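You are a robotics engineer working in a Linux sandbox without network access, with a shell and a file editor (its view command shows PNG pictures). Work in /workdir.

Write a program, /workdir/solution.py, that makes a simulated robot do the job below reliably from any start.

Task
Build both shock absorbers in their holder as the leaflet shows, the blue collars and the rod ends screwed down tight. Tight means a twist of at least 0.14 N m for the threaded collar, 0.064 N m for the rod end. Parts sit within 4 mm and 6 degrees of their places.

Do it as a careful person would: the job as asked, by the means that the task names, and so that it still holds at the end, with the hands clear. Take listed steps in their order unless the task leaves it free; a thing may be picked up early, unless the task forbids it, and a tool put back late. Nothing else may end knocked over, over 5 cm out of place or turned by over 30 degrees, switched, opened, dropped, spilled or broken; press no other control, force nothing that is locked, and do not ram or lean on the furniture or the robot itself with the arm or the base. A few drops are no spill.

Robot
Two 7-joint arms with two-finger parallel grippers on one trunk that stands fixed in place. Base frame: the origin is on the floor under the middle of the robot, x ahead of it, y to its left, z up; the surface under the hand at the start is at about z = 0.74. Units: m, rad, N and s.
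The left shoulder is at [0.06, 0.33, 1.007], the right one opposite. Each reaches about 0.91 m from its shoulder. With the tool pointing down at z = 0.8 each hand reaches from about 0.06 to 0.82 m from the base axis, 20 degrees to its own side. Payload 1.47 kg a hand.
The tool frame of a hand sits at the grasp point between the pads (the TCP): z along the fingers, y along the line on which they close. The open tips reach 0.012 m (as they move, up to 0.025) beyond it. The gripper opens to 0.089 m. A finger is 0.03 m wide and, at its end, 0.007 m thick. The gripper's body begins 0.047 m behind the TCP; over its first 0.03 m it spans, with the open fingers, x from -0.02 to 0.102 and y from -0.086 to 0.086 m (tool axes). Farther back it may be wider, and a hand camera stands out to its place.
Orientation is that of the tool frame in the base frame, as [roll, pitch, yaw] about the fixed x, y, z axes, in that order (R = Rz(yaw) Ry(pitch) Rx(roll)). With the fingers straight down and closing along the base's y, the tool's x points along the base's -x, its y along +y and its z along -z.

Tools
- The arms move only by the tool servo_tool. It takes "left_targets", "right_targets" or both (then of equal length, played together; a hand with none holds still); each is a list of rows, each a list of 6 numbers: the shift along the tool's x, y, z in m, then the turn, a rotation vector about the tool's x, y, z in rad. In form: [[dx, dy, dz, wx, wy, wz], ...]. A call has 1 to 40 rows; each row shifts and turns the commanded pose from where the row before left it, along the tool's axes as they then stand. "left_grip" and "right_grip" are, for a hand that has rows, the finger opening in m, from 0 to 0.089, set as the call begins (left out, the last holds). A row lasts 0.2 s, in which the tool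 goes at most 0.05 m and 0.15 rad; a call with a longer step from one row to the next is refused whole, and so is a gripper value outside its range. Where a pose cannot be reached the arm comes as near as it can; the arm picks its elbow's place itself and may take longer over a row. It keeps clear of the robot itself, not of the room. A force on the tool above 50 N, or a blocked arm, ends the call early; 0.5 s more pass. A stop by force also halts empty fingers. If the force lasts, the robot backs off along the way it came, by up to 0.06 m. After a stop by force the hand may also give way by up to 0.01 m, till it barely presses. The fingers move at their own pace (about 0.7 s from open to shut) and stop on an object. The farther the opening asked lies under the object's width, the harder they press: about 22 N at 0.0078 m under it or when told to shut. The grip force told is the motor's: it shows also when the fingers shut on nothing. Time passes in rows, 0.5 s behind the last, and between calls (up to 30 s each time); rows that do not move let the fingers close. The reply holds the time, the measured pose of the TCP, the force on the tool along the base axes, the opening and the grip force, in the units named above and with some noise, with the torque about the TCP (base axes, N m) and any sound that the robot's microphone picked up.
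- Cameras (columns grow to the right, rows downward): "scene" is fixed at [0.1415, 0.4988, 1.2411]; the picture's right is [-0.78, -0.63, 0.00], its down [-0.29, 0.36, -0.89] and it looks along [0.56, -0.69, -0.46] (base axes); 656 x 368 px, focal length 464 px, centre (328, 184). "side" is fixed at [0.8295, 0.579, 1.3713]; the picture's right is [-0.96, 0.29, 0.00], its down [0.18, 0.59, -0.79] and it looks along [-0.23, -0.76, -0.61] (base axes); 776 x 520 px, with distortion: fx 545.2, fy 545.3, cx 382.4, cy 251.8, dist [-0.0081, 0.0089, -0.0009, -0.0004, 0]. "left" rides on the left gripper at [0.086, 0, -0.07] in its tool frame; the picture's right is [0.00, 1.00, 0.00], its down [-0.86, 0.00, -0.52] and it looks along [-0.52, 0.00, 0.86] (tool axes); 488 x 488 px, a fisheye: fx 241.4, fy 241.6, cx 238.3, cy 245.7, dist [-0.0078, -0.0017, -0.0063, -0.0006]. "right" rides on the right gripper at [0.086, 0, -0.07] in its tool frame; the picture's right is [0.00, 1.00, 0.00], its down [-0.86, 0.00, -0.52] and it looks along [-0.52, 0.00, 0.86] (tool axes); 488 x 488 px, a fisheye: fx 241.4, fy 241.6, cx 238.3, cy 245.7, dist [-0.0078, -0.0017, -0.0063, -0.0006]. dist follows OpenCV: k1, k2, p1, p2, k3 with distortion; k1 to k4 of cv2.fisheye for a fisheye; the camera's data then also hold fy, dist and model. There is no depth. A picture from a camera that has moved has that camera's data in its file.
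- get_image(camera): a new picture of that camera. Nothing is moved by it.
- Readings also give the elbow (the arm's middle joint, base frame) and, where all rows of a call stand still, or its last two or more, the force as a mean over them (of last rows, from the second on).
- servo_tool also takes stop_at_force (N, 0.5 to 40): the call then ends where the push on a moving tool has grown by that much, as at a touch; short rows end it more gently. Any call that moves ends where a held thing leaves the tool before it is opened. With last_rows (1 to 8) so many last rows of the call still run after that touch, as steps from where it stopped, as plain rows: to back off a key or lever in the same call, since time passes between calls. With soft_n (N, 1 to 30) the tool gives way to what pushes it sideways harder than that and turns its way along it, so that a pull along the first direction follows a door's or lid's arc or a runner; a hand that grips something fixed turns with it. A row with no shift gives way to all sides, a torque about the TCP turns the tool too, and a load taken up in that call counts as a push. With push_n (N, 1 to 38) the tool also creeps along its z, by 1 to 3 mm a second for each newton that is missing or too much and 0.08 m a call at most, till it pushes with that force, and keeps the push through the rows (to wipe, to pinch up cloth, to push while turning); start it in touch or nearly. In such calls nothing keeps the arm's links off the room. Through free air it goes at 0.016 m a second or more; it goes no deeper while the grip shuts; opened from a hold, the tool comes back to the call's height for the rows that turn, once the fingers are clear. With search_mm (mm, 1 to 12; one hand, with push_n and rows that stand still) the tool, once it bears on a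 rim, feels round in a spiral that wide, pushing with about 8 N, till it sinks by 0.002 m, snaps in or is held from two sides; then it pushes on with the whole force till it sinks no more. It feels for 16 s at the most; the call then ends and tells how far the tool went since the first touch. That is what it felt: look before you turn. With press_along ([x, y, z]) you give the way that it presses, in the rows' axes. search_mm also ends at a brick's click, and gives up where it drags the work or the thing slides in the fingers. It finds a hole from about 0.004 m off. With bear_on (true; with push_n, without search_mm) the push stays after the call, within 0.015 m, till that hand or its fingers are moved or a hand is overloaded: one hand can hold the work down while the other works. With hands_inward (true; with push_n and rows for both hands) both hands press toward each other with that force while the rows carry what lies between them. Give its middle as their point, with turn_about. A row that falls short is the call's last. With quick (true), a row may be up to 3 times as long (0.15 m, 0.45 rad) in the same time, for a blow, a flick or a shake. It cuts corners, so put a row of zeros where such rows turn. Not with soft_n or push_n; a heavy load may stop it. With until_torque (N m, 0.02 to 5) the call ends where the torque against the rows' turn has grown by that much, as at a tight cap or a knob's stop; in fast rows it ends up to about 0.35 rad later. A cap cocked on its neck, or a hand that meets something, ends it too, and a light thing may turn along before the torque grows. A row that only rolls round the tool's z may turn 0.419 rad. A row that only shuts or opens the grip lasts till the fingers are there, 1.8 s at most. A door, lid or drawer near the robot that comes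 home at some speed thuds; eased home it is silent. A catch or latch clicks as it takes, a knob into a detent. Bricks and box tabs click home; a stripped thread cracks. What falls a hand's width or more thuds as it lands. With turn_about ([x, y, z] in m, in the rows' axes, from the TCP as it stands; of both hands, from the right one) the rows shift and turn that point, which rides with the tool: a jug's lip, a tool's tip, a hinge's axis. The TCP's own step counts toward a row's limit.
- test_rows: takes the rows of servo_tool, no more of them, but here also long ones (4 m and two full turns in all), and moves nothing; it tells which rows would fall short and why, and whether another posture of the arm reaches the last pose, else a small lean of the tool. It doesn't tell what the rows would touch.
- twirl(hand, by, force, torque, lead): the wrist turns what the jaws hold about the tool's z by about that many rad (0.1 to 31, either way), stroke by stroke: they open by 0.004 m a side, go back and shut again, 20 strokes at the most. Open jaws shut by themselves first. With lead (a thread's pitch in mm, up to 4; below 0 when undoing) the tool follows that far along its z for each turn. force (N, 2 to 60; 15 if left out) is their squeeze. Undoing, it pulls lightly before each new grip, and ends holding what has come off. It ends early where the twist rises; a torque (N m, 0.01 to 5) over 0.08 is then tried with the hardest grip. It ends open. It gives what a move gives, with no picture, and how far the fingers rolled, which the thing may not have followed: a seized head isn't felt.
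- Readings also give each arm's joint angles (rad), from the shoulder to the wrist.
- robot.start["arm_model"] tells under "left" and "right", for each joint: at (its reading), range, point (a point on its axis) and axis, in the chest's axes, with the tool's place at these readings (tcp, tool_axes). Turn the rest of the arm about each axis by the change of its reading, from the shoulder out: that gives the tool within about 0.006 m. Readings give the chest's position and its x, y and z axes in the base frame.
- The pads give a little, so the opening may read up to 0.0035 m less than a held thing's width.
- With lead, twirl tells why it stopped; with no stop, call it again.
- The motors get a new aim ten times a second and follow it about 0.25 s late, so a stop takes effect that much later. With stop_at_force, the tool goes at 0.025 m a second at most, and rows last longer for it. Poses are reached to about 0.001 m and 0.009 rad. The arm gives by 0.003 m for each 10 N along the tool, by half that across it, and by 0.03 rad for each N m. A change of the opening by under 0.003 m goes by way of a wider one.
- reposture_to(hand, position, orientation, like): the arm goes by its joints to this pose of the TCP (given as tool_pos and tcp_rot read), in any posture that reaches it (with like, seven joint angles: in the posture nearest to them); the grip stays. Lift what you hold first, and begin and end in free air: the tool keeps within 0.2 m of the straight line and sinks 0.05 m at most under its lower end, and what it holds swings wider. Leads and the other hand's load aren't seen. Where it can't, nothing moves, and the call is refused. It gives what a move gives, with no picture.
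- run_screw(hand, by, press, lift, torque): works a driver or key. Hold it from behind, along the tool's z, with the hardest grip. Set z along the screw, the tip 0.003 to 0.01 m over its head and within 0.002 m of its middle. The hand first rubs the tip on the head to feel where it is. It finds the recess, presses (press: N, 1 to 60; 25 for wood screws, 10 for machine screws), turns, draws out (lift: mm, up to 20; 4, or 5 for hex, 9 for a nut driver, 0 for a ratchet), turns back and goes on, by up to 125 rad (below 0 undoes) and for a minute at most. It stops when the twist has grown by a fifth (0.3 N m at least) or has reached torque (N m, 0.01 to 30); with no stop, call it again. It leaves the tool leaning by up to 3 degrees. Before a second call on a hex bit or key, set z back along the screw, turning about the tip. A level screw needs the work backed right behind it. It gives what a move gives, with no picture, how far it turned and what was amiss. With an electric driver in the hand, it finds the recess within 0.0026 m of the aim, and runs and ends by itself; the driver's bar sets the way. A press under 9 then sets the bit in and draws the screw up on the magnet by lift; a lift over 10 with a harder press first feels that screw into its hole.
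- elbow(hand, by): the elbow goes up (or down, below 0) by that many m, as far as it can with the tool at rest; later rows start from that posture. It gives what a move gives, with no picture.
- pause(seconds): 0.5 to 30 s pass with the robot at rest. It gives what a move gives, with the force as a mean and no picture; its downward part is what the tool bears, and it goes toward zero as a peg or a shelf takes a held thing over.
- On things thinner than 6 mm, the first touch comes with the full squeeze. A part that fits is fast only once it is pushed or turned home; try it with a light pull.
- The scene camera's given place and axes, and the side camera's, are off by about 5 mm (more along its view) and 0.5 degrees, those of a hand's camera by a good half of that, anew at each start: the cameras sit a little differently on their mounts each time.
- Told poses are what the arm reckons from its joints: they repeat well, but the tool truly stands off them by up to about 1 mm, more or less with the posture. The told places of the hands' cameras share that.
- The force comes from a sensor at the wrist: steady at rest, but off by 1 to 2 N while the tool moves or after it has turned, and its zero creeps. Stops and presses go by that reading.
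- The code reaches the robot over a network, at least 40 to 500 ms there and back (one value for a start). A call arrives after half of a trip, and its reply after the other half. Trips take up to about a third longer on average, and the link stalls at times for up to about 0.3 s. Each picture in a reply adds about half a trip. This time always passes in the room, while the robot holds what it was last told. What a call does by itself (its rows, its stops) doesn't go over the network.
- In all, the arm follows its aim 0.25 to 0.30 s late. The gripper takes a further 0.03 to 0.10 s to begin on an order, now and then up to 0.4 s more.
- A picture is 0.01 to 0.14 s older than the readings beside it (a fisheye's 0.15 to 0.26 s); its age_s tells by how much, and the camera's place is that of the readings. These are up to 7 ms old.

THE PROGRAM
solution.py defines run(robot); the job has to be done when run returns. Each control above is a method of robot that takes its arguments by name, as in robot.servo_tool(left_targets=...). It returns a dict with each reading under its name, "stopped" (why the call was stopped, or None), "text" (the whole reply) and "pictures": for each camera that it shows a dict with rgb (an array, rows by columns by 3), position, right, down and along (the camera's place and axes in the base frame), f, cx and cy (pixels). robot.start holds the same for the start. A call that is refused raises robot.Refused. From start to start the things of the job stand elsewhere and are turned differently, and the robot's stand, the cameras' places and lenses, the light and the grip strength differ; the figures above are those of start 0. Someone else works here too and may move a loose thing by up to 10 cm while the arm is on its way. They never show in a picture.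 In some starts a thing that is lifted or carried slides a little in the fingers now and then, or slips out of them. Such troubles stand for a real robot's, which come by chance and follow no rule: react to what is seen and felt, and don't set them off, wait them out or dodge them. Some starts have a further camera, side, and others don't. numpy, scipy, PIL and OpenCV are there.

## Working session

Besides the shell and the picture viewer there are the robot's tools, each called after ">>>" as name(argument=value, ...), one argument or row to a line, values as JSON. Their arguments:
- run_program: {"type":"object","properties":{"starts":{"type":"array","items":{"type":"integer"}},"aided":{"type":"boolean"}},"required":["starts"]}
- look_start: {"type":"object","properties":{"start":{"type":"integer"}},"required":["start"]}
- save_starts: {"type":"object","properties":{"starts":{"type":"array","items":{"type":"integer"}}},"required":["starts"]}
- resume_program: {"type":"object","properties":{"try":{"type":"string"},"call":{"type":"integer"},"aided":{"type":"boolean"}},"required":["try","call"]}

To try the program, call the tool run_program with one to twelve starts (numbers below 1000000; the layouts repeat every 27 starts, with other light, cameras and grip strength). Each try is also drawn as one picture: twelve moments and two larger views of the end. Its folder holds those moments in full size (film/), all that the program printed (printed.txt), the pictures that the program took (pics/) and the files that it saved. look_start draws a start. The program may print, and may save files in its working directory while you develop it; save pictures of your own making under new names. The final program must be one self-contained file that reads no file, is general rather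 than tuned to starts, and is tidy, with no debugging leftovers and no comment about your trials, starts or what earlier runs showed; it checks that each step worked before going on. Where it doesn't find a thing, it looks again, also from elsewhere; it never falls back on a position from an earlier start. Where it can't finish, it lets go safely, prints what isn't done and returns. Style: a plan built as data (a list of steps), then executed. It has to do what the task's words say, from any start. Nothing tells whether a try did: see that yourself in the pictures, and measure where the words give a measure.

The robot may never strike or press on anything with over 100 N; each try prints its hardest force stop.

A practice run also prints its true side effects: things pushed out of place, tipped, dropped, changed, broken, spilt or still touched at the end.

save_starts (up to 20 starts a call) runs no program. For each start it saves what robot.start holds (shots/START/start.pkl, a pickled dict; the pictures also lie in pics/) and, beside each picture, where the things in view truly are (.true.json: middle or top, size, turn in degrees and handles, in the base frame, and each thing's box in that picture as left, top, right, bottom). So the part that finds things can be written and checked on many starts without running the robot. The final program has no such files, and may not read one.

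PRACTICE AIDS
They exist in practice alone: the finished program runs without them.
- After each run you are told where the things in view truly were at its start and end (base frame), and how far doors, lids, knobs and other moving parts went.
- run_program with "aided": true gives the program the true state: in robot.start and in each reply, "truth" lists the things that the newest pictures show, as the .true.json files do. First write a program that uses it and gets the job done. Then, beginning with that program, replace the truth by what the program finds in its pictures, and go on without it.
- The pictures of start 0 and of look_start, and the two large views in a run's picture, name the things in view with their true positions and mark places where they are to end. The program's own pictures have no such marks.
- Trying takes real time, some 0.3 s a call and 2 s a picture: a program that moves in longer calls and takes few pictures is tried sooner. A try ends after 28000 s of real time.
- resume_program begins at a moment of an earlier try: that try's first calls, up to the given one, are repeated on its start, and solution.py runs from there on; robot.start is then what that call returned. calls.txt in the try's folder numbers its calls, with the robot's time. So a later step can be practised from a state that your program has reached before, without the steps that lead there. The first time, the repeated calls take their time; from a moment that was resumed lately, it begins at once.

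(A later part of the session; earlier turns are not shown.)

```bash
cd /workdir && cat src/f_bench.py src/g_job.py
```

```text
# ---------------------------------------------------------------- what stands where

KINDS = (BODY, SPRING, COLLAR, SPACER, BUMP, CUP, ROD_END)
ALL_ROUND = np.arange(-180, 180, 5) * DEG
WALL_Y, OTHER_KIT_Y = -0.44, 0.39
LEAFLET_X, LEAFLET_HALF, LEAFLET_LEAN = 0.14, 0.225, 30 * DEG
JAW_PLAY = 13 * MM
SURE = 0.5
GOOD_MERIT = 2.8


@dataclass(eq=False)
class Shock:
    """A socket of the holder and the parts that are in place there."""
    foot: np.ndarray
    parts: list = field(default_factory=list)

    def at(self, height, yaw=0.0):
        return frame(self.foot + height * Z, turn(yaw * Z))


def posts_of(drums, pose):
    """Upright cylinders (x, y, top, radius) that cover the drums."""
    posts = []
    for drum in drums:
        place = pose @ drum.place
        slant = np.hypot(*place[:2, 2])
        heights = np.linspace(drum.foot, drum.top, 2 + int(slant * (drum.top - drum.foot) / 8))
        posts += [[*(point + slant * drum.radius * MM * Z), drum.radius * MM]
                  for point in apply(place, heights[:, None] * MM * Z)]
    return posts


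def footprint(posts, margin):
    """The cells of the table that lie under the posts or within a margin of them."""
    mask = np.zeros(CELLS.shape[:2], np.uint8)
    for *point, radius in posts:
        cv2.circle(mask, np.int32(np.rint((point - CELLS[0, 0])[1::-1] / CELL)), round((radius + margin) / CELL), 1, -1)
    return mask > 0


def grasp(kind, azimuth, lean):
    """The tool's pose on a part, with the lowest corners of the pads just past its axis."""
    ahead = min(15 * MM, 1.2 * MM / np.tan(lean + 1e-6) + 3 * MM * (kind.height > 0.05))
    axes = attitude(azimuth, lean)
    return frame(kind.grip_at * Z - ahead * level(azimuth) - axes @ [-0.015, 0, tip_reach(kind.width)], axes)


def cap_grasp(lean):
    """The tool's pose on the cap of a lying body, short of its rest."""
    axes = attitude(0.0, lean)
    corner = np.array([25, 0, -9.5 + 6 * np.sin(lean)]) * MM
    return inverse(lying(0, 0)) @ frame(corner - axes @ [0.015, 0, tip_reach(2 * CAP.radius * MM)], axes)


def working_grasps(kind):
    """The grasps in which a part can go on from the table to its shock."""
    if kind is BODY:
        return [cap_grasp(lean * DEG) for lean in (0, 8, 16, 30)]
    if kind is ROD_END:
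        return [grasp(kind, azimuth * DEG, 0.0) for azimuth in (90, -90)]
    return [grasp(kind, azimuth, 40 * DEG) for azimuth in ALL_ROUND]


def carrying_grasps(kind):
    """The grasps in which a part can be moved about on the table."""
    grasps = [grasp(kind, azimuth, lean * DEG) for lean in (0, 20, 40, 52) for azimuth in ALL_ROUND]
    if kind is ROD_END:
        grasps += [shifted(one, 0.019 * Z) for one in grasps[:len(ALL_ROUND)]]
    return grasps


def jaw_opening(kind):
    return max(2 * drum.radius * MM for drum in kind.drums) + JAW_PLAY


class Bench:
    """The work place: the holder, the loose parts and whatever else the hands must keep off."""

    def __init__(self, holder):
        self.holder = holder
        self.shocks = {hand: Shock(np.r_[apply(holder, side * SOCKET_OFFSET * Y)[:2], TABLE])
                       for hand, side in zip(HANDS, (1, -1))}
        self.things = []
        self.clutter = []
        self.leaflet = LEAFLET_X
        self.x, self.y, _ = np.moveaxis(apply(inverse(holder), CELLS), 2, 0)

    def loose(self, kind):
        return [thing for thing in self.things if thing.kind is kind]

    def ground(self, point):
        """The place under a point, on the table or on the holder's plate."""
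        on_plate = (np.abs(apply(inverse(self.holder), point)) < PLATE / 2)[:2].all()
        return np.array([*point[:2], TABLE + PLATE[2] * on_plate])

    def posts(self, without=(), finished=False):
        """Cylinders that cover everything on the table, now or with both shocks finished."""
        posts = list(self.clutter)
        for thing in self.things:
            posts += posts_of(thing.kind.drums, thing.pose) if thing not in without else []
        for shock in self.shocks.values():
            posts += posts_of([SOCKET], shock.at(0))
            for kind in KINDS if finished else shock.parts:
                posts += posts_of(kind.drums, shock.at(kind.seat))
        return np.array(posts)

    def find(self, views, layers, kind, count, anywhere):
        """Notes the best parts of a kind that the views show where nothing else is known to be."""
        zone = (self.y > WALL_Y) & (np.abs(self.x) < 0.35) & ~footprint(self.posts(), 3 * MM)
        zone &= (self.x < LEAFLET_X + 0.03) | (np.abs(self.y) > LEAFLET_HALF)
        zone &= anywhere | (self.y < OTHER_KIT_Y)
        found = [identify(views, kind, spot) if anywhere else locate(views, kind, kind.lies[0], spot)
                 for spot in map(self.ground, likely_spots(layers[kind.tone] * zone, kind, 3 * count))]
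        for _ in range(count):
            best = max(found, key=lambda thing: thing.score, default=None)
            if best is None or best.score < SURE:
                return
            self.things.append(best)
            found = [thing for thing in found if apart(thing.middle, best.middle) > kind.width]

    def note_clutter(self, layers):
        """Notes the bodies' rests, and all that stands out from the table and is not a part."""
        odd = np.max([layer for tone, layer in layers.items() if tone != "plate"], 0) > 0.6
        odd &= (np.abs(self.x) > PLATE[0] / 2 + 0.01) | (np.abs(self.y) > PLATE[1] / 2 + 0.01)
        odd &= (self.y > WALL_Y + 0.02) & ((self.x < LEAFLET_X) | (np.abs(self.y) > LEAFLET_HALF + 0.03))
        blobs, _ = ndimage.label(ndimage.binary_opening(odd, iterations=2))
        odd = (blobs > 0) & ~np.isin(blobs, blobs[footprint(self.posts(), 0)])
        self.clutter = [[*(cell + 0.02 * Z), 4 * MM] for cell in CELLS[::3, ::3][odd[::3, ::3]]]
        for body in self.loose(BODY):
            self.clutter += [[*apply(body.pose, MM * np.array([2, across, along])), 7 * MM]
                             for across in (-13, 13) for along in range(36, 85, 11)]

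    def note_leaflet(self, layers):
        """Notes how far behind the holder the mat lies bare; the leaflet stands no nearer."""
        pale = (layers["plate"] > 0.5) & (np.abs(self.y) < LEAFLET_HALF) & ~footprint(self.posts(), 0.012)
        pale = ndimage.binary_opening(pale, np.ones((2, 12))) & (self.x > LEAFLET_X)
        self.leaflet = self.x[pale].min(initial=LEAFLET_X + 0.02) + 4 * MM

    def room(self, arm, joints, opening, posts):
        """The least gap between an arm with its hand and the posts, the leaflet or the wall."""
        pose, points, axes = arm.chain.forward(joints)
        spine = [points[3] - ELBOW_BULGE * axes[3], points[4] - WRIST_BULGE * axes[5],
                 points[5] + WRIST_BULGE * axes[5], points[6], apply(pose, -0.2 * Z)]
        links = np.linspace(spine[:-1], spine[1:], 5).reshape(-1, 3)
        gaps = []
        for balls, radius in ((apply(pose, hand_points(round(opening / MM))), 0.0), (links, LINK_RADIUS)):
            x, y, z = apply(inverse(self.holder), balls).T
            before_leaflet = (self.leaflet - x) * np.cos(LEAFLET_LEAN) + z * np.sin(LEAFLET_LEAN)
            near = posts[cdist(posts[:, :2], balls[::-9, :2]).min(1) < posts[:, 3] + 0.05 + 2 * radius]
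            low = balls[balls[:, 2] < near[:, 2].max(initial=0) + radius + 0.03]
            off_posts = np.maximum(cdist(low[:, :2], near[:, :2]) - near[:, 3], low[:, 2:] - near[:, 2])
            gaps.append(min(off_posts.min(initial=1), (y - WALL_Y).min() - 0.006,
                            np.maximum(before_leaflet, np.abs(y) - LEAFLET_HALF).min()) - radius)
        return min(gaps)

    def merit(self, arm, pose, opening, posts):
        """How well an arm can come down to a pose and work there; 0 if it can't."""
        low = arm.chain.posture(pose)
        high = None if low is None else arm.chain.posture(at_least(pose, 0.185))
        room = 0 if high is None else min(self.room(arm, low, opening, posts), self.room(arm, high, opening, posts[:0]))
        if room < 1.5 * MM or arm.side * pose[1, 3] < -0.25:
            return 0.0
        return 2 * min(room / 0.012, 1) ** 0.5 + min(low[5], high[5], 0.6) + 0.5 * min(high[3], 1.4)

    def best_pose(self, arms, poses, opening, posts):
        """The arm and the pose with the most merit, or None. Of many poses, every third is tried first."""
        best = [0.0]
        for some in (poses[::3], poses[1::3] + poses[2::3]) if len(poses) > 9 else [poses]:
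            options = [(self.merit(arm, pose, opening, posts), arm, pose) for arm in arms for pose in some]
            best = max([best, *options], key=first)
            if best[0] > GOOD_MERIT:
                break
        return best[1:] or None

    def best_grip(self, arms, thing, grasps, finished=False, without=()):
        return self.best_pose(arms, [thing.pose @ one for one in grasps], jaw_opening(thing.kind),
                              self.posts([thing, *without], finished))

    def crowds_holder(self, thing):
        """Whether a part stands where the hands have to work on the shocks."""
        reach = {SPRING: 0.13, ROD_END: 0.06}.get(thing.kind, 0.0)
        return any(apart(thing.middle, shock.foot) < reach for shock in self.shocks.values())

    def free_spots(self, kind, near):
        """Open places for a part on the table before the holder, the roomy and near ones first."""
        spots = apply(self.holder, list(product(np.arange(-0.26, -0.07, 0.02), np.arange(-0.28, 0.29, 0.02), [0])))
        spots[:, 2] = TABLE
        posts = np.vstack([self.posts(), *[[*body.pose[:3, 3], kind.height] for body in self.loose(BODY)]])
        room = (cdist(spots[:, :2], posts[:, :2]) - posts[:, 3] - 0.3 * (posts[:, 2] - TABLE)).min(1)
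        order = np.argsort(0.03 * apart(spots.T, near) - np.minimum(room, 0.045 + 0.5 * kind.height))
        return spots[order][room[order] > 0.022]


# ---------------------------------------------------------------- getting about and looking

SURVEY = [(-0.17, 0.22, 0.18, -70, 20), (0.0, 0.25, 0.18, 40, 25), (0.10, 0.22, 0.19, 0, 28),
          (0.05, 0.08, 0.16, -30, 25), (-0.03, 0.04, 0.13, -110, 20), (-0.08, 0.03, 0.13, 50, 15),
          (-0.15, 0.06, 0.16, -80, 38)]
FIRST_LOOKS = [(0.52, 0.15), (0.60, 0.05), (0.60, 0.28)]


class Worker:
    """Moves the hands about the bench, keeps track of the parts and picks them up."""

    def __init__(self, robot):
        link = Link(robot)
        self.arms = [Arm(link, hand) for hand in HANDS]
        self.bench = None
        self.stock_known = False

    def other(self, arm):
        return self.arms[arm is self.arms[0]]

    def route(self, arm, joints, goal, width):
        """The least heights from which and to which an arm can swing on its way to the goal, or None."""
        chain, bench = arm.chain, self.bench
        hang = arm.held.kind.grip_at + 5 * MM if arm.held else 0.0
        posts = np.vstack([bench.posts(), [0, 0, TABLE, 2]]) + [0, 0, hang + 0.012, 0.012]
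        heights = hang + np.array([0.06, 0.09, 0.12, 0.15, 0.19, 0.23, 0.28])
        rises = {height: chain.track(joints, [at_least(chain.forward(joints)[0], height)]) for height in heights}
        ends = {height: chain.posture(at_least(goal, height)) for height in heights}
        for up, down in sorted(product(heights, heights), key=np.linalg.norm):
            descent = ends[down] is not None and rises[up] and chain.track(ends[down], [goal])
            if (descent and all(bench.room(arm, one[-1], width, posts[:0]) > 0 for one in (rises[up], descent))
                    and all(bench.room(arm, one, width, posts) > 0 for one in chain.sweep(rises[up][-1], ends[down]))):
                return up, down
        return None

    def travel(self, arm, goal, opening=None):
        """Goes up, swings across and comes down to the goal; if need be, by way of a high place."""
        width = max(arm.opening, opening or 0)
        for stop in (goal, frame([0.47, 0.2 * arm.side, 1.06], attitude(0.0, 0.0)), goal):
            heights = self.route(arm, arm.joints, stop, width)
            if heights:
                arm.rise(heights[0])
                arm.swing(at_least(stop, heights[1]))
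            if heights and stop is goal:
                if opening or arm.aim[2, 3] > goal[2, 3] + 2 * MM:
                    arm.move(goal, stride=0.025, grip=opening)
                return
        raise Trouble(f"the {arm.hand} hand has no clear way")

    def park(self, arm):
        if np.abs(arm.pose - arm.parking).max() > 0.03:
            self.travel(arm, arm.parking)

    def visit(self, arm, goal, opening=None):
        self.park(self.other(arm))
        self.travel(arm, goal, opening)

    def stations(self, arm):
        """Poses from which a hand overlooks its half of the bench and sees the holder from all sides."""
        posts = self.bench.posts(finished=self.stock_known)
        for x, y, height, azimuth, lean in SURVEY:
            for rise in (0.0, 0.04, 0.08):
                pose = self.bench.holder @ frame([x, y * arm.side, height + rise],
                                                 attitude(azimuth * arm.side * DEG, lean * DEG))
                joints = arm.chain.posture(pose)
                if joints is not None and self.bench.room(arm, joints, 0.0, posts) > 0.015:
                    yield pose
                    break

    def find_holder(self):
        for arm in self.arms:
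            arm.rise(0.26)
            arm.swing(arm.parking)
            arm.grip(0.0)
        for (x, y), arm in product(FIRST_LOOKS, self.arms[::-1]):
            arm.swing(frame([x, y * arm.side, 1.01], attitude(0.0, 25 * DEG)))
            holder = find_holder(arm.look())
            if holder is not None:
                return holder
            arm.swing(arm.parking)
        raise Trouble("the holder was not found")

    def survey(self):
        """Finds the holder, the parts and the clutter, and calibrates the hand cameras."""
        self.bench = Bench(self.find_holder())
        seen = {arm: [] for arm in self.arms[::-1]}
        for arm, views in seen.items():
            for pose in self.stations(arm):
                self.visit(arm, pose)
                views.append(arm.look())
        self.bench = Bench(calibrate(seen, self.bench.holder))
        views = sum(seen.values(), [])
        layers = top_view(views, 0.01)
        for kind in KINDS:
            self.bench.find(views, layers, kind, 2, anywhere=False)
        self.bench.note_clutter(layers)
        self.bench.note_leaflet(top_view(views, 0.0))
        self.stock_known = True

    def missing(self):
        """The kinds of which a part is neither on the table, nor in a hand, nor built in."""
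        known = [thing.kind for thing in self.bench.things + [arm.held for arm in self.arms if arm.held]]
        known += [kind for shock in self.bench.shocks.values() for kind in shock.parts]
        return [kind for kind in KINDS if known.count(kind) < 2]

    def search(self):
        """Looks for missing parts from above the hand that worked last, then from ever farther stations."""
        if not self.missing():
            return
        last = max(self.arms, key=lambda arm: np.abs(arm.pose - arm.parking).max())
        tour = [(last, at_least(last.aim, 0.2))]
        for arm in (last, self.other(last)):
            tour += sorted(((arm, pose) for pose in self.stations(arm)),
                           key=lambda stop: apart(stop[1][:3, 3], last.aim[:3, 3]))
        views = []
        for arm, pose in tour:
            if arm.chain.posture(pose) is not None and self.missing():
                self.visit(arm, pose)
                views.append(arm.look())
                layers = top_view(views, 0.01)
                for kind in self.missing():
                    self.bench.find(views, layers, kind, 1, anywhere=True)

    def sight(self, arm, thing):
        """Looks at a part anew. Returns whether it is where it was thought to be."""
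        kind, before = thing.kind, thing.pose
        seen = identify([arm.look()], kind, self.bench.ground((before @ inverse(thing.lie))[:3, 3]))
        if seen.score < 0.85 * SURE:
            self.bench.things.remove(thing)
            raise Trouble(f"the {kind.name} is no longer where it was")
        if seen.lie is not thing.lie:
            thing.pose, thing.lie = seen.pose, seen.lie
            raise Trouble(f"the {kind.name} lies differently")
        spin = rotvec(seen.pose[:3, :3] @ before[:3, :3].T)[2]
        spin = spin if kind is BODY else wrapped(spin, np.pi) if kind is ROD_END or not thing.upright else 0.0
        thing.pose = shifted(swung(before, thing.middle, spin * Z), seen.middle - thing.middle)
        return apart(thing.pose[:3, 3], before[:3, 3]) < 5 * MM and abs(spin) < 20 * DEG

    def pick(self, thing, arms, grasps):
        """Picks a part up from the table, after a close look. Returns the arm that holds it."""
        kind = thing.kind
        for _ in range(4):
            choice = self.bench.best_grip(arms, thing, grasps)
            if choice is None:
                raise Trouble(f"there is no room to grip the {kind.name}")
            arm, pose = choice
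            hold = inverse(thing.pose) @ pose
            top = max(post[2] for post in posts_of(kind.drums, thing.pose))
            tips = apply(pose, hand_points(round(jaw_opening(kind) / MM)))[:, 2].min()
            self.visit(arm, shifted(pose, (top - tips + 0.022) * Z), jaw_opening(kind))
            if self.sight(arm, thing):
                break
        else:
            raise Trouble(f"the {kind.name} does not keep still")
        pose = thing.pose @ hold
        arm.move(shifted(pose, (top - tips + 0.008) * Z))
        arm.glide(pose, stride=4 * MM, stop_at_force=4)
        if arm.pose[2, 3] > pose[2, 3] + 5.5 * MM:
            raise Trouble(f"the fingers met something beside the {kind.name}")
        arm.grip(0.0)
        if not kind.width - (7 if kind is ROD_END else 3.5) * MM < arm.opening < jaw_opening(kind) - JAW_PLAY + 3 * MM:
            arm.grip(jaw_opening(kind))
            raise Trouble(f"the fingers missed the {kind.name}")
        self.bench.things.remove(thing)
        arm.held = Thing(kind, inverse(arm.pose) @ thing.pose)
        arm.held.pose[1, 3] = 0.0
        return arm

    def set_down(self, arm):
        """Stands the held part on a free spot from which it can go on to either shock."""
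        bench, kind, hold = self.bench, arm.held.kind, inverse(arm.held.pose)
        fitters = self.fitters(kind, *bench.shocks.values())
        for spot in bench.free_spots(kind, arm.pose[:3, 3])[:60]:
            if bench.crowds_holder(Thing(kind, frame(spot))):
                continue
            poses = [frame(spot, turn(yaw * Z)) @ hold for yaw in ALL_ROUND]
            choice = bench.best_pose([arm], poses, jaw_opening(kind), bench.posts())
            thing = choice and Thing(kind, choice[1] @ arm.held.pose)
            if thing and bench.best_grip(fitters, thing, working_grasps(kind), finished=True):
                self.visit(arm, shifted(choice[1], 0.012 * Z))
                arm.feel(-0.015 * Z, 3, stride=2 * MM)
                arm.release()
                bench.things.append(thing)
                return thing
        raise Trouble(f"there is no free spot for the {kind.name}")

    def fitters(self, kind, *shocks):
        """The arms that reach all these shocks with a part."""
        def reaches(arm, shock):
            poses = [shock.at(kind.seat, yaw) @ working_grasps(kind)[0] for yaw in ALL_ROUND[::3]]
            return any(all(arm.chain.posture(one) is not None for one in (pose, at_least(pose, 0.22))) for pose in poses)
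        return [arm for arm in self.arms if all(reaches(arm, shock) for shock in shocks)]

    def movable(self, thing):
        return thing.kind is not BODY and self.bench.best_grip(self.arms, thing, carrying_grasps(thing.kind))

    def move_into_the_open(self, thing):
        return self.set_down(self.pick(thing, self.arms, carrying_grasps(thing.kind)))

    def nearest(self, kind, shock):
        """The loose part of a kind that lies farthest to the shock's side."""
        self.search()
        if not self.bench.loose(kind):
            raise Trouble(f"no {kind.name} was found")
        return max(self.bench.loose(kind), key=lambda thing: thing.middle @ (shock.foot - self.bench.holder[:3, 3]))

    def free_up(self, thing, arms):
        """Moves a part, or those that shut it in, until it can be gripped for its shock. Returns the part."""
        bench, grasps = self.bench, working_grasps(thing.kind)
        for _ in range(4):
            if bench.best_grip(arms, thing, grasps):
                break
            around = sorted((one for one in bench.things if apart(one.middle, thing.pose[:3, 3]) < 0.13),
                            key=lambda one: apart(one.middle, thing.pose[:3, 3]))
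            movable = [one for one in around if self.movable(one)]
            helpful = [one for one in movable if one is thing or bench.best_grip(arms, thing, grasps, without=[one])]
            for one in (helpful + movable)[:1]:
                moved = self.move_into_the_open(one)
                thing = moved if one is thing else thing
        return thing

    def fetch(self, kind, shock, arms):
        """Picks up the part that lies on a shock's side. Returns the arm that holds it."""
        return self.pick(self.free_up(self.nearest(kind, shock), arms), arms, working_grasps(kind))

    def awkward(self, thing):
        """Whether a part crowds the holder or would be shut in by the shocks, and can be moved now."""
        bench = self.bench
        behind = bench.holder[0, 3] - 0.05 < thing.middle[0] and apart(thing.middle, bench.holder[:3, 3]) < 0.25
        shut_in = behind and not bench.best_grip(self.fitters(thing.kind, *bench.shocks.values()), thing,
                                                 working_grasps(thing.kind), finished=True)
        return (shut_in or bench.crowds_holder(thing)) and self.movable(thing)

    def make_room(self):
        self.search()
        for thing in 2 * self.bench.things:
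            if thing.kind is not BODY and thing in self.bench.things and self.awkward(thing):
                self.move_into_the_open(thing)

    def recover(self):
        """Lifts the hands clear after a mishap and puts a held part back on the table."""
        for arm in self.arms:
            if arm.pose[2, 3] < TABLE + 0.19:
                arm.glide(at_least(arm.aim, 0.2), stride=0.01)
        for arm in self.arms:
            if arm.held and arm.held.kind is not BODY:
                self.set_down(arm)
```

```bash
cd /workdir && cat src/h_build.py; cat dev/full.py dev/hook.py dev/common.py dev/ed.py mk lg
```

```text
# ---------------------------------------------------------------- building

NUDGES = [np.zeros(3)] + [radius * MM * level((phase + k * 120) * DEG)
                          for radius, phase in ((1.0, 0), (1.0, 60), (1.9, 30), (1.9, 90)) for k in range(3)]
COLLAR_PITCH, COLLAR_TRAVEL, COLLAR_TWIST = 1.5 * MM, 4.3 * MM, 0.14
ROD_END_PITCH, ROD_END_TRAVEL, ROD_END_TWIST = 1.0 * MM, 6.0 * MM, 0.064


class Builder(Worker):
    """The steps of the leaflet."""

    def measure_hold(self, arm, view, drums, shifts, tilt):
        """Corrects how the part is thought to sit in the fingers, which may let it slide and swivel."""
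        guess = view.tool @ arm.held.pose
        across = view.tool[:3, 1]
        pads = (inverse(arm.held.pose) @ [0, 0, 0.02, 1])[2] * guess[:3, 2]
        doubt = freedom([0.5 * MM * across, shifts[0] * np.cross(across, guess[:3, 2]), shifts[1] * guess[:3, 2]],
                        [tilt * across], about=pads)
        seen, share = fit([view], drums_outline(drums), guess, doubt, reaches=(9, 6, 4, 2.5, 2, 1.5))
        if share < 0.4:
            raise Trouble(f"the {arm.held.kind.name} sits badly in the fingers")
        arm.held.pose = inverse(view.tool) @ seen

    def hand_over(self, giver):
        """Passes a body from a grip on its cap to the other hand's grip on its tube."""
        taker = self.other(giver)
        give, take = inverse(giver.held.pose), grasp(BODY, 25 * DEG * taker.side, 40 * DEG)
        down, across = unit(take[:3, 2] + give[:3, 2]), unit(take[:3, 2] - give[:3, 2]) * giver.side
        meeting = frame([self.bench.holder[0, 3] - 0.17, 0.04, TABLE + 0.18],
                        turn(20 * DEG * Y) @ np.array([np.cross(down, across), across, -down]))
        self.visit(giver, meeting @ give)
        self.travel(taker, meeting @ take @ frame(-0.08 * Z), 0.05)
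        self.measure_hold(giver, giver.look(), BODY.drums, (2 * MM, 2 * MM), 4 * DEG)
        taker.move(giver.load @ take @ frame(-0.03 * Z), stride=0.02)
        seen, share = fit([taker.look()], drums_outline((*BODY.drums, ROD_TIP)), giver.load,
                          freedom(2 * MM * giver.load[:3, :2].T, DEG * giver.load[:3, :2].T), (9, 6, 4, 2))
        body = seen if share > 0.4 else giver.load
        taker.move(body @ take @ frame(-0.026 * Z))
        taker.glide(body @ take, stride=5 * MM, stop_at_force=5)
        taker.grip(0.0)
        taken = abs(taker.opening - BODY.width) < 2.5 * MM
        keeper, leaver = (taker, giver) if taken else (giver, taker)
        keeper.held = Thing(BODY, inverse(keeper.pose) @ body)
        leaver.held = None
        leaver.grip(0.05)
        leaver.move(leaver.aim @ frame(-0.08 * Z))
        self.park(leaver)
        if not taken:
            raise Trouble("the other hand missed the body")
        return taker

    def stand_body(self, hand):
        """Stands a body in a socket, eye down."""
        shock = self.bench.shocks[hand]
        arm = self.arms[HANDS.index(hand)]
        giver = self.other(arm)
        if not arm.held:
            if not giver.held:
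                self.fetch(BODY, self.bench.shocks[giver.hand], [giver])
            self.hand_over(giver)
        yaw = heading(self.bench.holder[:3, 0])
        self.visit(arm, shock.at(0.045, yaw) @ inverse(arm.held.pose))
        self.measure_hold(arm, arm.look(), (*BODY.drums, ROD_TIP), (2 * MM, 2 * MM), 3 * DEG)
        for nudge in NUDGES[:7]:
            arm.move(shifted(shock.at(0.034, yaw), 2 * nudge) @ inverse(arm.held.pose), stride=0.01)
            arm.bring(arm.held.pose[:3, 3], shock.foot + 2 * nudge + 0.034 * Z)
            touched = arm.feel(-0.036 * Z, 6, stride=2 * MM)
            if touched and arm.load[2, 3] < TABLE + BODY.seat + 8 * MM:
                arm.feel(-0.008 * Z, 10, stride=MM)
            if touched and arm.load[2, 3] < TABLE + BODY.seat + 3 * MM:
                return self.leave_in_place(arm, shock)
        raise Trouble("the body did not go into its socket")

    def leave_in_place(self, arm, shock):
        shock.parts.append(arm.held.kind)
        arm.release()
        arm.rise(0.18)

    def line_up(self, arm, shock, tool_pose):
        """Sees the rod's tip and the held part in one picture. Returns the part's pose at the shock's foot."""
        kind = arm.held.kind
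        axes = (tool_pose @ arm.held.pose)[:3, :3]
        behind = -(kind.width / 2 + 0.01) * level(heading(tool_pose[:3, 0]))
        self.visit(arm, frame(shock.foot + behind + 0.153 * Z, axes) @ inverse(arm.held.pose))
        view = arm.look()
        tilt = {SPRING: 3 * DEG, COLLAR: 2 * DEG}.get(kind, 0.3 * DEG)
        self.measure_hold(arm, view, kind.drums, (2 * MM, 0.3 * MM), tilt)
        body, share = fit([view], drums_outline([ROD_TIP]), shock.at(BODY.seat), freedom([1.5 * MM * X, 1.5 * MM * Y]))
        return frame([*(body[:2, 3] if share > 0.6 else shock.foot[:2]), TABLE], axes)

    def slide_on(self, kind, hand):
        """Takes a part over the rod and down to its seat."""
        shock = self.bench.shocks[hand]
        arm = self.fetch(kind, shock, self.fitters(kind, shock))
        poses = [shock.at(kind.seat, yaw) @ inverse(arm.held.pose) for yaw in ALL_ROUND]
        posts = self.bench.posts()
        choice = self.bench.best_pose([arm], poses, jaw_opening(kind), posts[apart(posts.T, shock.foot) > MM])
        if choice is None:
            raise Trouble(f"there is no room to fit the {kind.name}")
        axis = self.line_up(arm, shock, choice[1])
        hold, foot = inverse(arm.held.pose), arm.held.pose[:3, 3]
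        arm.move(shifted(axis, 0.153 * Z) @ hold, shifted(axis, 0.146 * Z) @ hold)
        if kind.entry < 0.13 and arm.glide(shifted(axis, (kind.entry + 0.012) * Z) @ hold, stride=5 * MM, stop_at_force=4):
            raise Trouble(f"the {kind.name} met the rod")
        for nudge in NUDGES:
            arm.bring(foot, np.r_[(axis[:3, 3] + nudge)[:2], arm.load[2, 3]])
            entry = arm.load[2, 3] - (TABLE + kind.entry - 7 * MM)
            touched = entry > 0 and arm.feel(-entry * Z, 3, stride=1.3 * MM)
            touched = touched or arm.feel((TABLE + kind.seat - 6 * MM - arm.load[2, 3]) * Z, 3, stride=2.5 * MM)
            if arm.load[2, 3] < TABLE + kind.seat + 4 * MM:
                return self.leave_in_place(arm, shock)
            arm.move(shifted(arm.aim, 3 * MM * Z))
        raise Trouble(f"the {kind.name} did not go down")

    def stroke_poses(self, shock):
        """The arm that can turn farthest round a collar, and its azimuths at the start and the end."""
        posts = self.bench.posts()
        posts = posts[apart(posts.T, shock.foot) > MM]
        poses = [shock.at(COLLAR.seat) @ grasp(COLLAR, azimuth, 40 * DEG) for azimuth in ALL_ROUND]
        arcs = []
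        for arm in self.arms:
            free = [self.bench.merit(arm, pose, jaw_opening(COLLAR), posts) > 1.9 for pose in poses]
            arcs += [(arm, *ALL_ROUND[run][[-1, 0]]) for run in ndimage.find_objects(ndimage.label(free)[0])]
        arcs = [arc for arc in arcs if arc[1] - arc[2] > 20 * DEG]
        if not arcs:
            raise Trouble("there is no room to turn the collar")
        return max(arcs, key=lambda arc: arc[1] - arc[2])

    def tighten_collar(self, hand):
        """Turns the collar down stroke by stroke, until it stands against more than the twist asked for."""
        shock = self.bench.shocks[hand]
        arm, start, end = self.stroke_poses(shock)
        seat, sunk, snug, opening = shock.at(COLLAR.seat), 0.0, False, COLLAR.width + 9 * MM

        def pose(angle):
            depth = min(sunk + COLLAR_PITCH * angle / (2 * np.pi), COLLAR_TRAVEL - 0.7 * MM)
            return shifted(seat, -depth * Z) @ grasp(COLLAR, start - angle, 40 * DEG)

        def arc(begin, finish, step):
            return [pose(angle) for angle in np.linspace(begin, finish, int(abs(finish - begin) / step) + 2)[1:]]

        def twist():
            return (arm.reading("wrist_torque") + np.cross(arm.pose[:3, 3] - seat[:3, 3], arm.force))[2]

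        self.visit(arm, at_least(pose(0), 0.18), opening)
        arm.move(shifted(pose(0), 0.015 * Z), stride=0.015)
        arm.glide(pose(0), stride=3 * MM, stop_at_force=5)
        for _ in range(int(6 * np.pi / (start - end)) + 14):
            free = arm.force
            arm.grip(COLLAR.width - 3 * MM)
            if not -2 * MM < arm.opening - COLLAR.width < 3 * MM:
                arm.grip(opening)
                raise Trouble("the fingers missed the collar")
            across = arm.aim[:3, 1]
            seat = shifted(seat, np.clip((arm.force - free) @ across, -3, 3) * 0.3 * MM * across)
            hardest = relaxed = twist()
            if snug:
                for angle in np.arange(4, 25, 2.5) * DEG:
                    arm.glide(pose(angle), rest=2, grip=0.0)
                    hardest = max(hardest, twist())
                    if hardest - relaxed > 1.5 * COLLAR_TWIST:
                        break
            stopped = not snug and arm.glide(*arc(0, start - end, 0.1), grip=0.0, until_torque=1.2 * COLLAR_TWIST)
            arm.grip(opening)
            if hardest - (relaxed + twist()) / 2 > 1.25 * COLLAR_TWIST:
                arm.rise(0.18)
                return
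            turned = wrapped(start - heading(arm.aim[:3, 0]))
            sunk, snug = sunk + COLLAR_PITCH * turned / (2 * np.pi), bool(stopped)
            arm.move(*arc(turned, 0, 0.135))
        raise Trouble("the collar did not get tight")

    def start_rod_end(self, hand):
        """Sets a rod end on the rod and turns it until a pull shows that the thread has caught."""
        shock = self.bench.shocks[hand]
        arm = self.fetch(ROD_END, shock, self.fitters(ROD_END, shock))
        ahead = heading(shock.foot - arm.chain.shoulder)
        axis = self.line_up(arm, shock, frame(shock.foot, attitude(ahead + 100 * DEG, 0.0)))
        arm.move(*[shifted(axis, height * Z) @ inverse(arm.held.pose) for height in (0.153, 0.145)])
        for nudge in NUDGES[:7]:
            centre = axis[:3, 3] + nudge
            arm.bring(arm.held.pose[:3, 3], centre + 0.145 * Z)
            above = arm.aim
            if arm.feel(-0.013 * Z, 3, stride=0.8 * MM):
                turns = np.linspace(0, 200 * DEG, 27)[1:]
                arm.move(*[shifted(swung(arm.aim, centre, -angle * Z), -ROD_END_PITCH * angle / (2 * np.pi) * Z)
                           for angle in turns])
                arm.move(shifted(arm.aim, 1.2 * MM * Z))
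                resting = arm.aim
                if arm.feel(5 * MM * Z, 3.5, stride=0.5 * MM):
                    arm.move(resting)
                    shock.parts.append(ROD_END)
                    arm.release()
                    shock.turner, shock.grip, shock.top = arm, arm.aim, centre
                    return
                arm.move(*[swung(arm.aim, centre, angle * Z) for angle in turns])
            arm.move(above)
        raise Trouble("the rod end's thread did not catch")

    def tighten_rod_end(self, hand):
        """Twirls the rod end down turn by turn, until the twist is well over what is asked for."""
        shock = self.bench.shocks[hand]
        arm, height = shock.turner, shock.grip[2, 3]
        for turns in range(10):
            height = shock.grip[2, 3] - min(turns * ROD_END_PITCH, ROD_END_TRAVEL - ROD_END_PITCH)
            arm.move(frame([*shock.top[:2], height], attitude(heading(arm.aim[:3, 0]), 0.0)), stride=5 * MM)
            if arm.twirl(2 * np.pi, ROD_END_PITCH, 1.5 * ROD_END_TWIST):
                arm.grip(jaw_opening(ROD_END))
                arm.rise(0.21)
                return
        raise Trouble("the rod end did not get tight")

    def clear_hands(self):
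        for arm in self.arms:
            self.park(arm)


# ---------------------------------------------------------------- the plan

@dataclass
class Step:
    title: str
    action: callable
    arguments: tuple = ()
    attempts: int = 6


def make_plan():
    plan = [Step("look over the bench", Builder.survey, attempts=3), Step("make room", Builder.make_room)]
    plan += [Step(f"stand the {side} body", Builder.stand_body, (side,)) for side in HANDS]
    for side in HANDS:
        plan += [Step(f"fit the {side} collar", Builder.slide_on, (COLLAR, side)),
                 Step(f"tighten the {side} collar", Builder.tighten_collar, (side,), attempts=3)]
    plan += [Step(f"fit the {side} {kind.name}", Builder.slide_on, (kind, side))
             for kind in (SPACER, BUMP, SPRING, CUP) for side in HANDS]
    for side in HANDS:
        plan += [Step(f"start the {side} rod end", Builder.start_rod_end, (side,)),
                 Step(f"tighten the {side} rod end", Builder.tighten_rod_end, (side,), attempts=2)]
    return plan + [Step("take the hands away", Builder.clear_hands)]


def carry_out(builder, step):
    """Tries a step until it works. Returns whether it did."""
    for _ in range(step.attempts):
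        try:
            step.action(builder, *step.arguments)
            return True
        except Trouble as trouble:
            print(f"{step.title}: {trouble}")
        try:
            builder.recover()
        except Trouble as trouble:
            print(f"recovering: {trouble}")
    return False


def run(robot):
    builder = Builder(robot)
    plan = make_plan()
    for index, step in enumerate(plan):
        if not carry_out(builder, step):
            print("Not done: " + "; ".join(left.title for left in plan[index:]))
            return
    print("Both shock absorbers are built.")
# ---- development wrapper: logs, truth comparison, resume
import builtins,traceback
RESUME=None
_IDS={**{k.name:k for k in KINDS},**{f'{k.name}{i}':l for k in KINDS for i,l in enumerate(k.lies)}}
class _P(pickle.Pickler):
    def persistent_id(s,o):
        if isinstance(o,Link): return 'link'
        if isinstance(o,type) and globals().get(o.__name__) is o and o is not Rotation: return 'class:'+o.__name__
        for k,v in _IDS.items():
            if v is o: return k
class _U(pickle.Unpickler):
    def persistent_load(s,k): return s.link if k=='link' else globals()[k[6:]] if k.startswith('class:') else _IDS[k]
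def _true(kind,pose):
    mid=apply(pose,kind.height/2*Z); T=[t for t in REC.seen if t['name']==kind.name]
    if not T: return 'no truth'
    t=min(T,key=lambda t:np.linalg.norm(t['centre']-mid))
    return f"err{((mid-t['centre'])/MM).round(1).tolist()} true yaw{t['yaw']} tilt{t['tilt']}"
def _wrap(cls,name,after):
    if not hasattr(cls,name): return
    f=getattr(cls,name)
    def g(s,*a,**k):
        r=f(s,*a,**k); after(s,r,*a); return r
    setattr(cls,name,g)
def _look(s,r): REC.seen=REC.last.get('truth',[])
_wrap(Arm,'look',_look)
_wrap(Worker,'sight',lambda s,r,arm,t,*a:REC.note('sight',t.kind.name,r,fmt(t.pose),_true(t.kind,t.pose)))
_wrap(Builder,'measure_hold',lambda s,r,arm,*a:REC.note('hold',arm.held.kind.name,fmt(arm.load),_true(arm.held.kind,arm.load)))
_wrap(Builder,'line_up',lambda s,r,arm,shock,*a:REC.note('axis off',((r[:2,3]-shock.foot[:2])/MM).round(1)))
_wrap(Worker,'survey',lambda s,r:[REC.note('holder',fmt(s.bench.holder))]+[REC.note(t.kind.name,fmt(t.pose),round(t.score,2)) for t in s.bench.things])
_fit=fit
def fit(*a,**k):
    p,sh=_fit(*a,**k); REC.note(f'fit {sh:.2f} moved',((p-a[2])[:3,3]/MM).round(1),(rotvec(p[:3,:3]@a[2][:3,:3].T)/DEG).round(1)); return p,sh
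_identify=identify
def identify(*a,**k):
    t=_identify(*a,**k); REC.note(f'identify {t.kind.name} {t.score:.2f}'); return t
def print(*a,**k):
    if 'file' not in k: REC.note('PRINT',*a)
    builtins.print(*a,**k)
_carry=carry_out
def carry_out(builder,step):
    REC.note('=====',step.title,f'(after call {REC.n})')
    try: _P(open(f'state{REC.n}.pkl','wb')).dump((step.title,{k:v for k,v in vars(builder).items()}))
    except Exception as e: REC.note('no state',repr(e))
    return _carry(builder,step)
_run=run
def run(robot):
    global REC,Builder,make_plan
    if RESUME:
        src,n=RESUME; st=pickle.load(open(f'/workdir/runs/{src}/calls.pkl','rb'))[2]
        REC=Rec(robot,{**st,**{k:v for k,v in robot.start.items() if k!='pictures'}}); REC.n=n; REC.seen=[]
        b=Builder(REC); u=_U(open(f'/workdir/runs/{src}/state{n}.pkl','rb')); u.link=b.arms[0].link
        title,state=u.load()
        for new,old in zip(b.arms,state['arms']): vars(old).update({**vars(new),**vars(old)})
        vars(b).update(state); plan=make_plan(); plan=plan[[s.title for s in plan].index(title):]
        make_plan=lambda:plan[:STEPS]; Builder=lambda r:b
    else: REC=Rec(robot); REC.seen=[]
    try: _run(REC)
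    except Exception: REC.note(traceback.format_exc()); builtins.print(traceback.format_exc()[-400:])
STEPS=99

# ---- development hook
import pickle,sys,time as _time,os
class Rec:
    def __init__(s,robot,start=None):
        s._r=robot; s.Refused=robot.Refused; s.start=start or robot.start; s.n=0; s.f=open('calls.log','w',buffering=1); s.pk=open('calls.pkl','wb'); s.t0=_time.time(); s.last=robot.start
        pickle.dump(('start',{},s.start),s.pk)
    def __getattr__(s,name):
        def call(**k):
            s.n+=1
            try: r=getattr(s._r,name)(**k)
            except s.Refused as e:
                print(s.n,name,'REFUSED',e,file=s.f); raise
            pickle.dump((name,k,r),s.pk); s.pk.flush(); s.last=r
            h=k.get('hand') or ('left' if 'left_targets' in k else 'right')
            o={a:(len(b) if a.endswith('targets') else (round(b,4) if isinstance(b,float) else b)) for a,b in k.items() if a not in('like','position','orientation','hand','turn_about','press_along')}
            o=' '.join(f"{a.replace('left_','').replace('right_','').replace('targets','n')}={b}" for a,b in o.items())
            if 'clock' in r:
                Rm=Rotation.from_euler('xyz',r[h+'_tcp_rot']).as_matrix()
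                print(f"{s.n} t{r['clock']} {name[:5]} {h[0]} {o} p{[round(v*1000,1) for v in r[h+'_tool_pos']]} az{np.degrees(np.arctan2(Rm[0,1],-Rm[1,1])):.1f} l{np.degrees(np.arccos(-Rm[2,2])):.1f} F{r[h+'_wrist_force']} T{r[h+'_wrist_torque']} w{r[h+'_gripper_width']*1000:.1f}/{r[h+'_finger_force']}".replace(', ',','),
                      *[f'{a}={b}' for a,b in r.items() if b and not a.startswith(('left','right','chest','text','pictures','truth','clock','stopped in'))],file=s.f)
            else: print(s.n,name,o,file=s.f)
            return r
        return call
    def note(s,*a): print('#',*a,file=s.f)
    def truth(s,*names):
        for t in s.last.get('truth',[]):
            if any(n in t['name'] for n in names): s.note('TRUE',t['name'],t['centre'],t['yaw'],t['tilt'],t['foot_top_z'])
def fmt(pose): return str((pose[:3,3]*1000).round(1).tolist())+' z'+str(pose[:3,2].round(3).tolist())+f' yaw{heading(pose[:3,0])/DEG:.1f}'

def rep(a,g): a.reposture(g,a.chain.posture(g))
import glob,re
def sub(old,new,count=1):
    hits=[f for f in sorted(glob.glob('/workdir/src/*.py')) if old in open(f).read()]
    assert len(hits)==1,(len(hits),old[:80])
    s=open(hits[0]).read(); assert count==0 or s.count(old)==count,(s.count(old),old[:80])
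    open(hits[0],'w').write(s.replace(old,new))
def redef(name,new):
    """replace function/method `name` (with its decorators) by text"""
    pat=re.compile(r'^((?: *@.*\n)*)( *)def '+name+r'\(.*\n(?:(?:\2 +.*|)\n)*',re.M)
    hits=[(f,m) for f in sorted(glob.glob('/workdir/src/*.py')) for m in pat.finditer(open(f).read())]
    assert len(hits)==1,(len(hits),name)
    f,m=hits[0]; s=open(f).read(); tail=m.group(0)[len(m.group(0).rstrip('\n')):]
    open(f,'w').write(s[:m.start()]+(new.strip('\n')+tail if new.strip() else '')+s[m.end():])
#!/bin/bash
cd /workdir; cat src/*.py dev/hook.py dev/common.py "$@" > solution.py
#!/bin/bash
# lg run from to : compact log lines by line number; lg run : notes only
cd /workdir; F=runs/$1/calls.log
f() { sed -e 's/stopped=stopped in/STOP/; s/; the commanded pose.*//; s/ (\(left\|right\) hand)//; s/hardest press.*//; s/hardest force.*//; s/servo //; s/get_image camera=/PIC /; s/stop_at_force/saf/; s/ t[0-9.]* / /' | if [ -z "$T" ]; then sed -e 's/ T\[[^]]*\]//'; else cat; fi | cut -c1-${W:-190}; }
if [ -z "$2" ]; then grep -n '^#' $F | grep -E "${G:-====|PRINT|Error}" | f; else sed -n "$2,$3p" $F | f; fi
```

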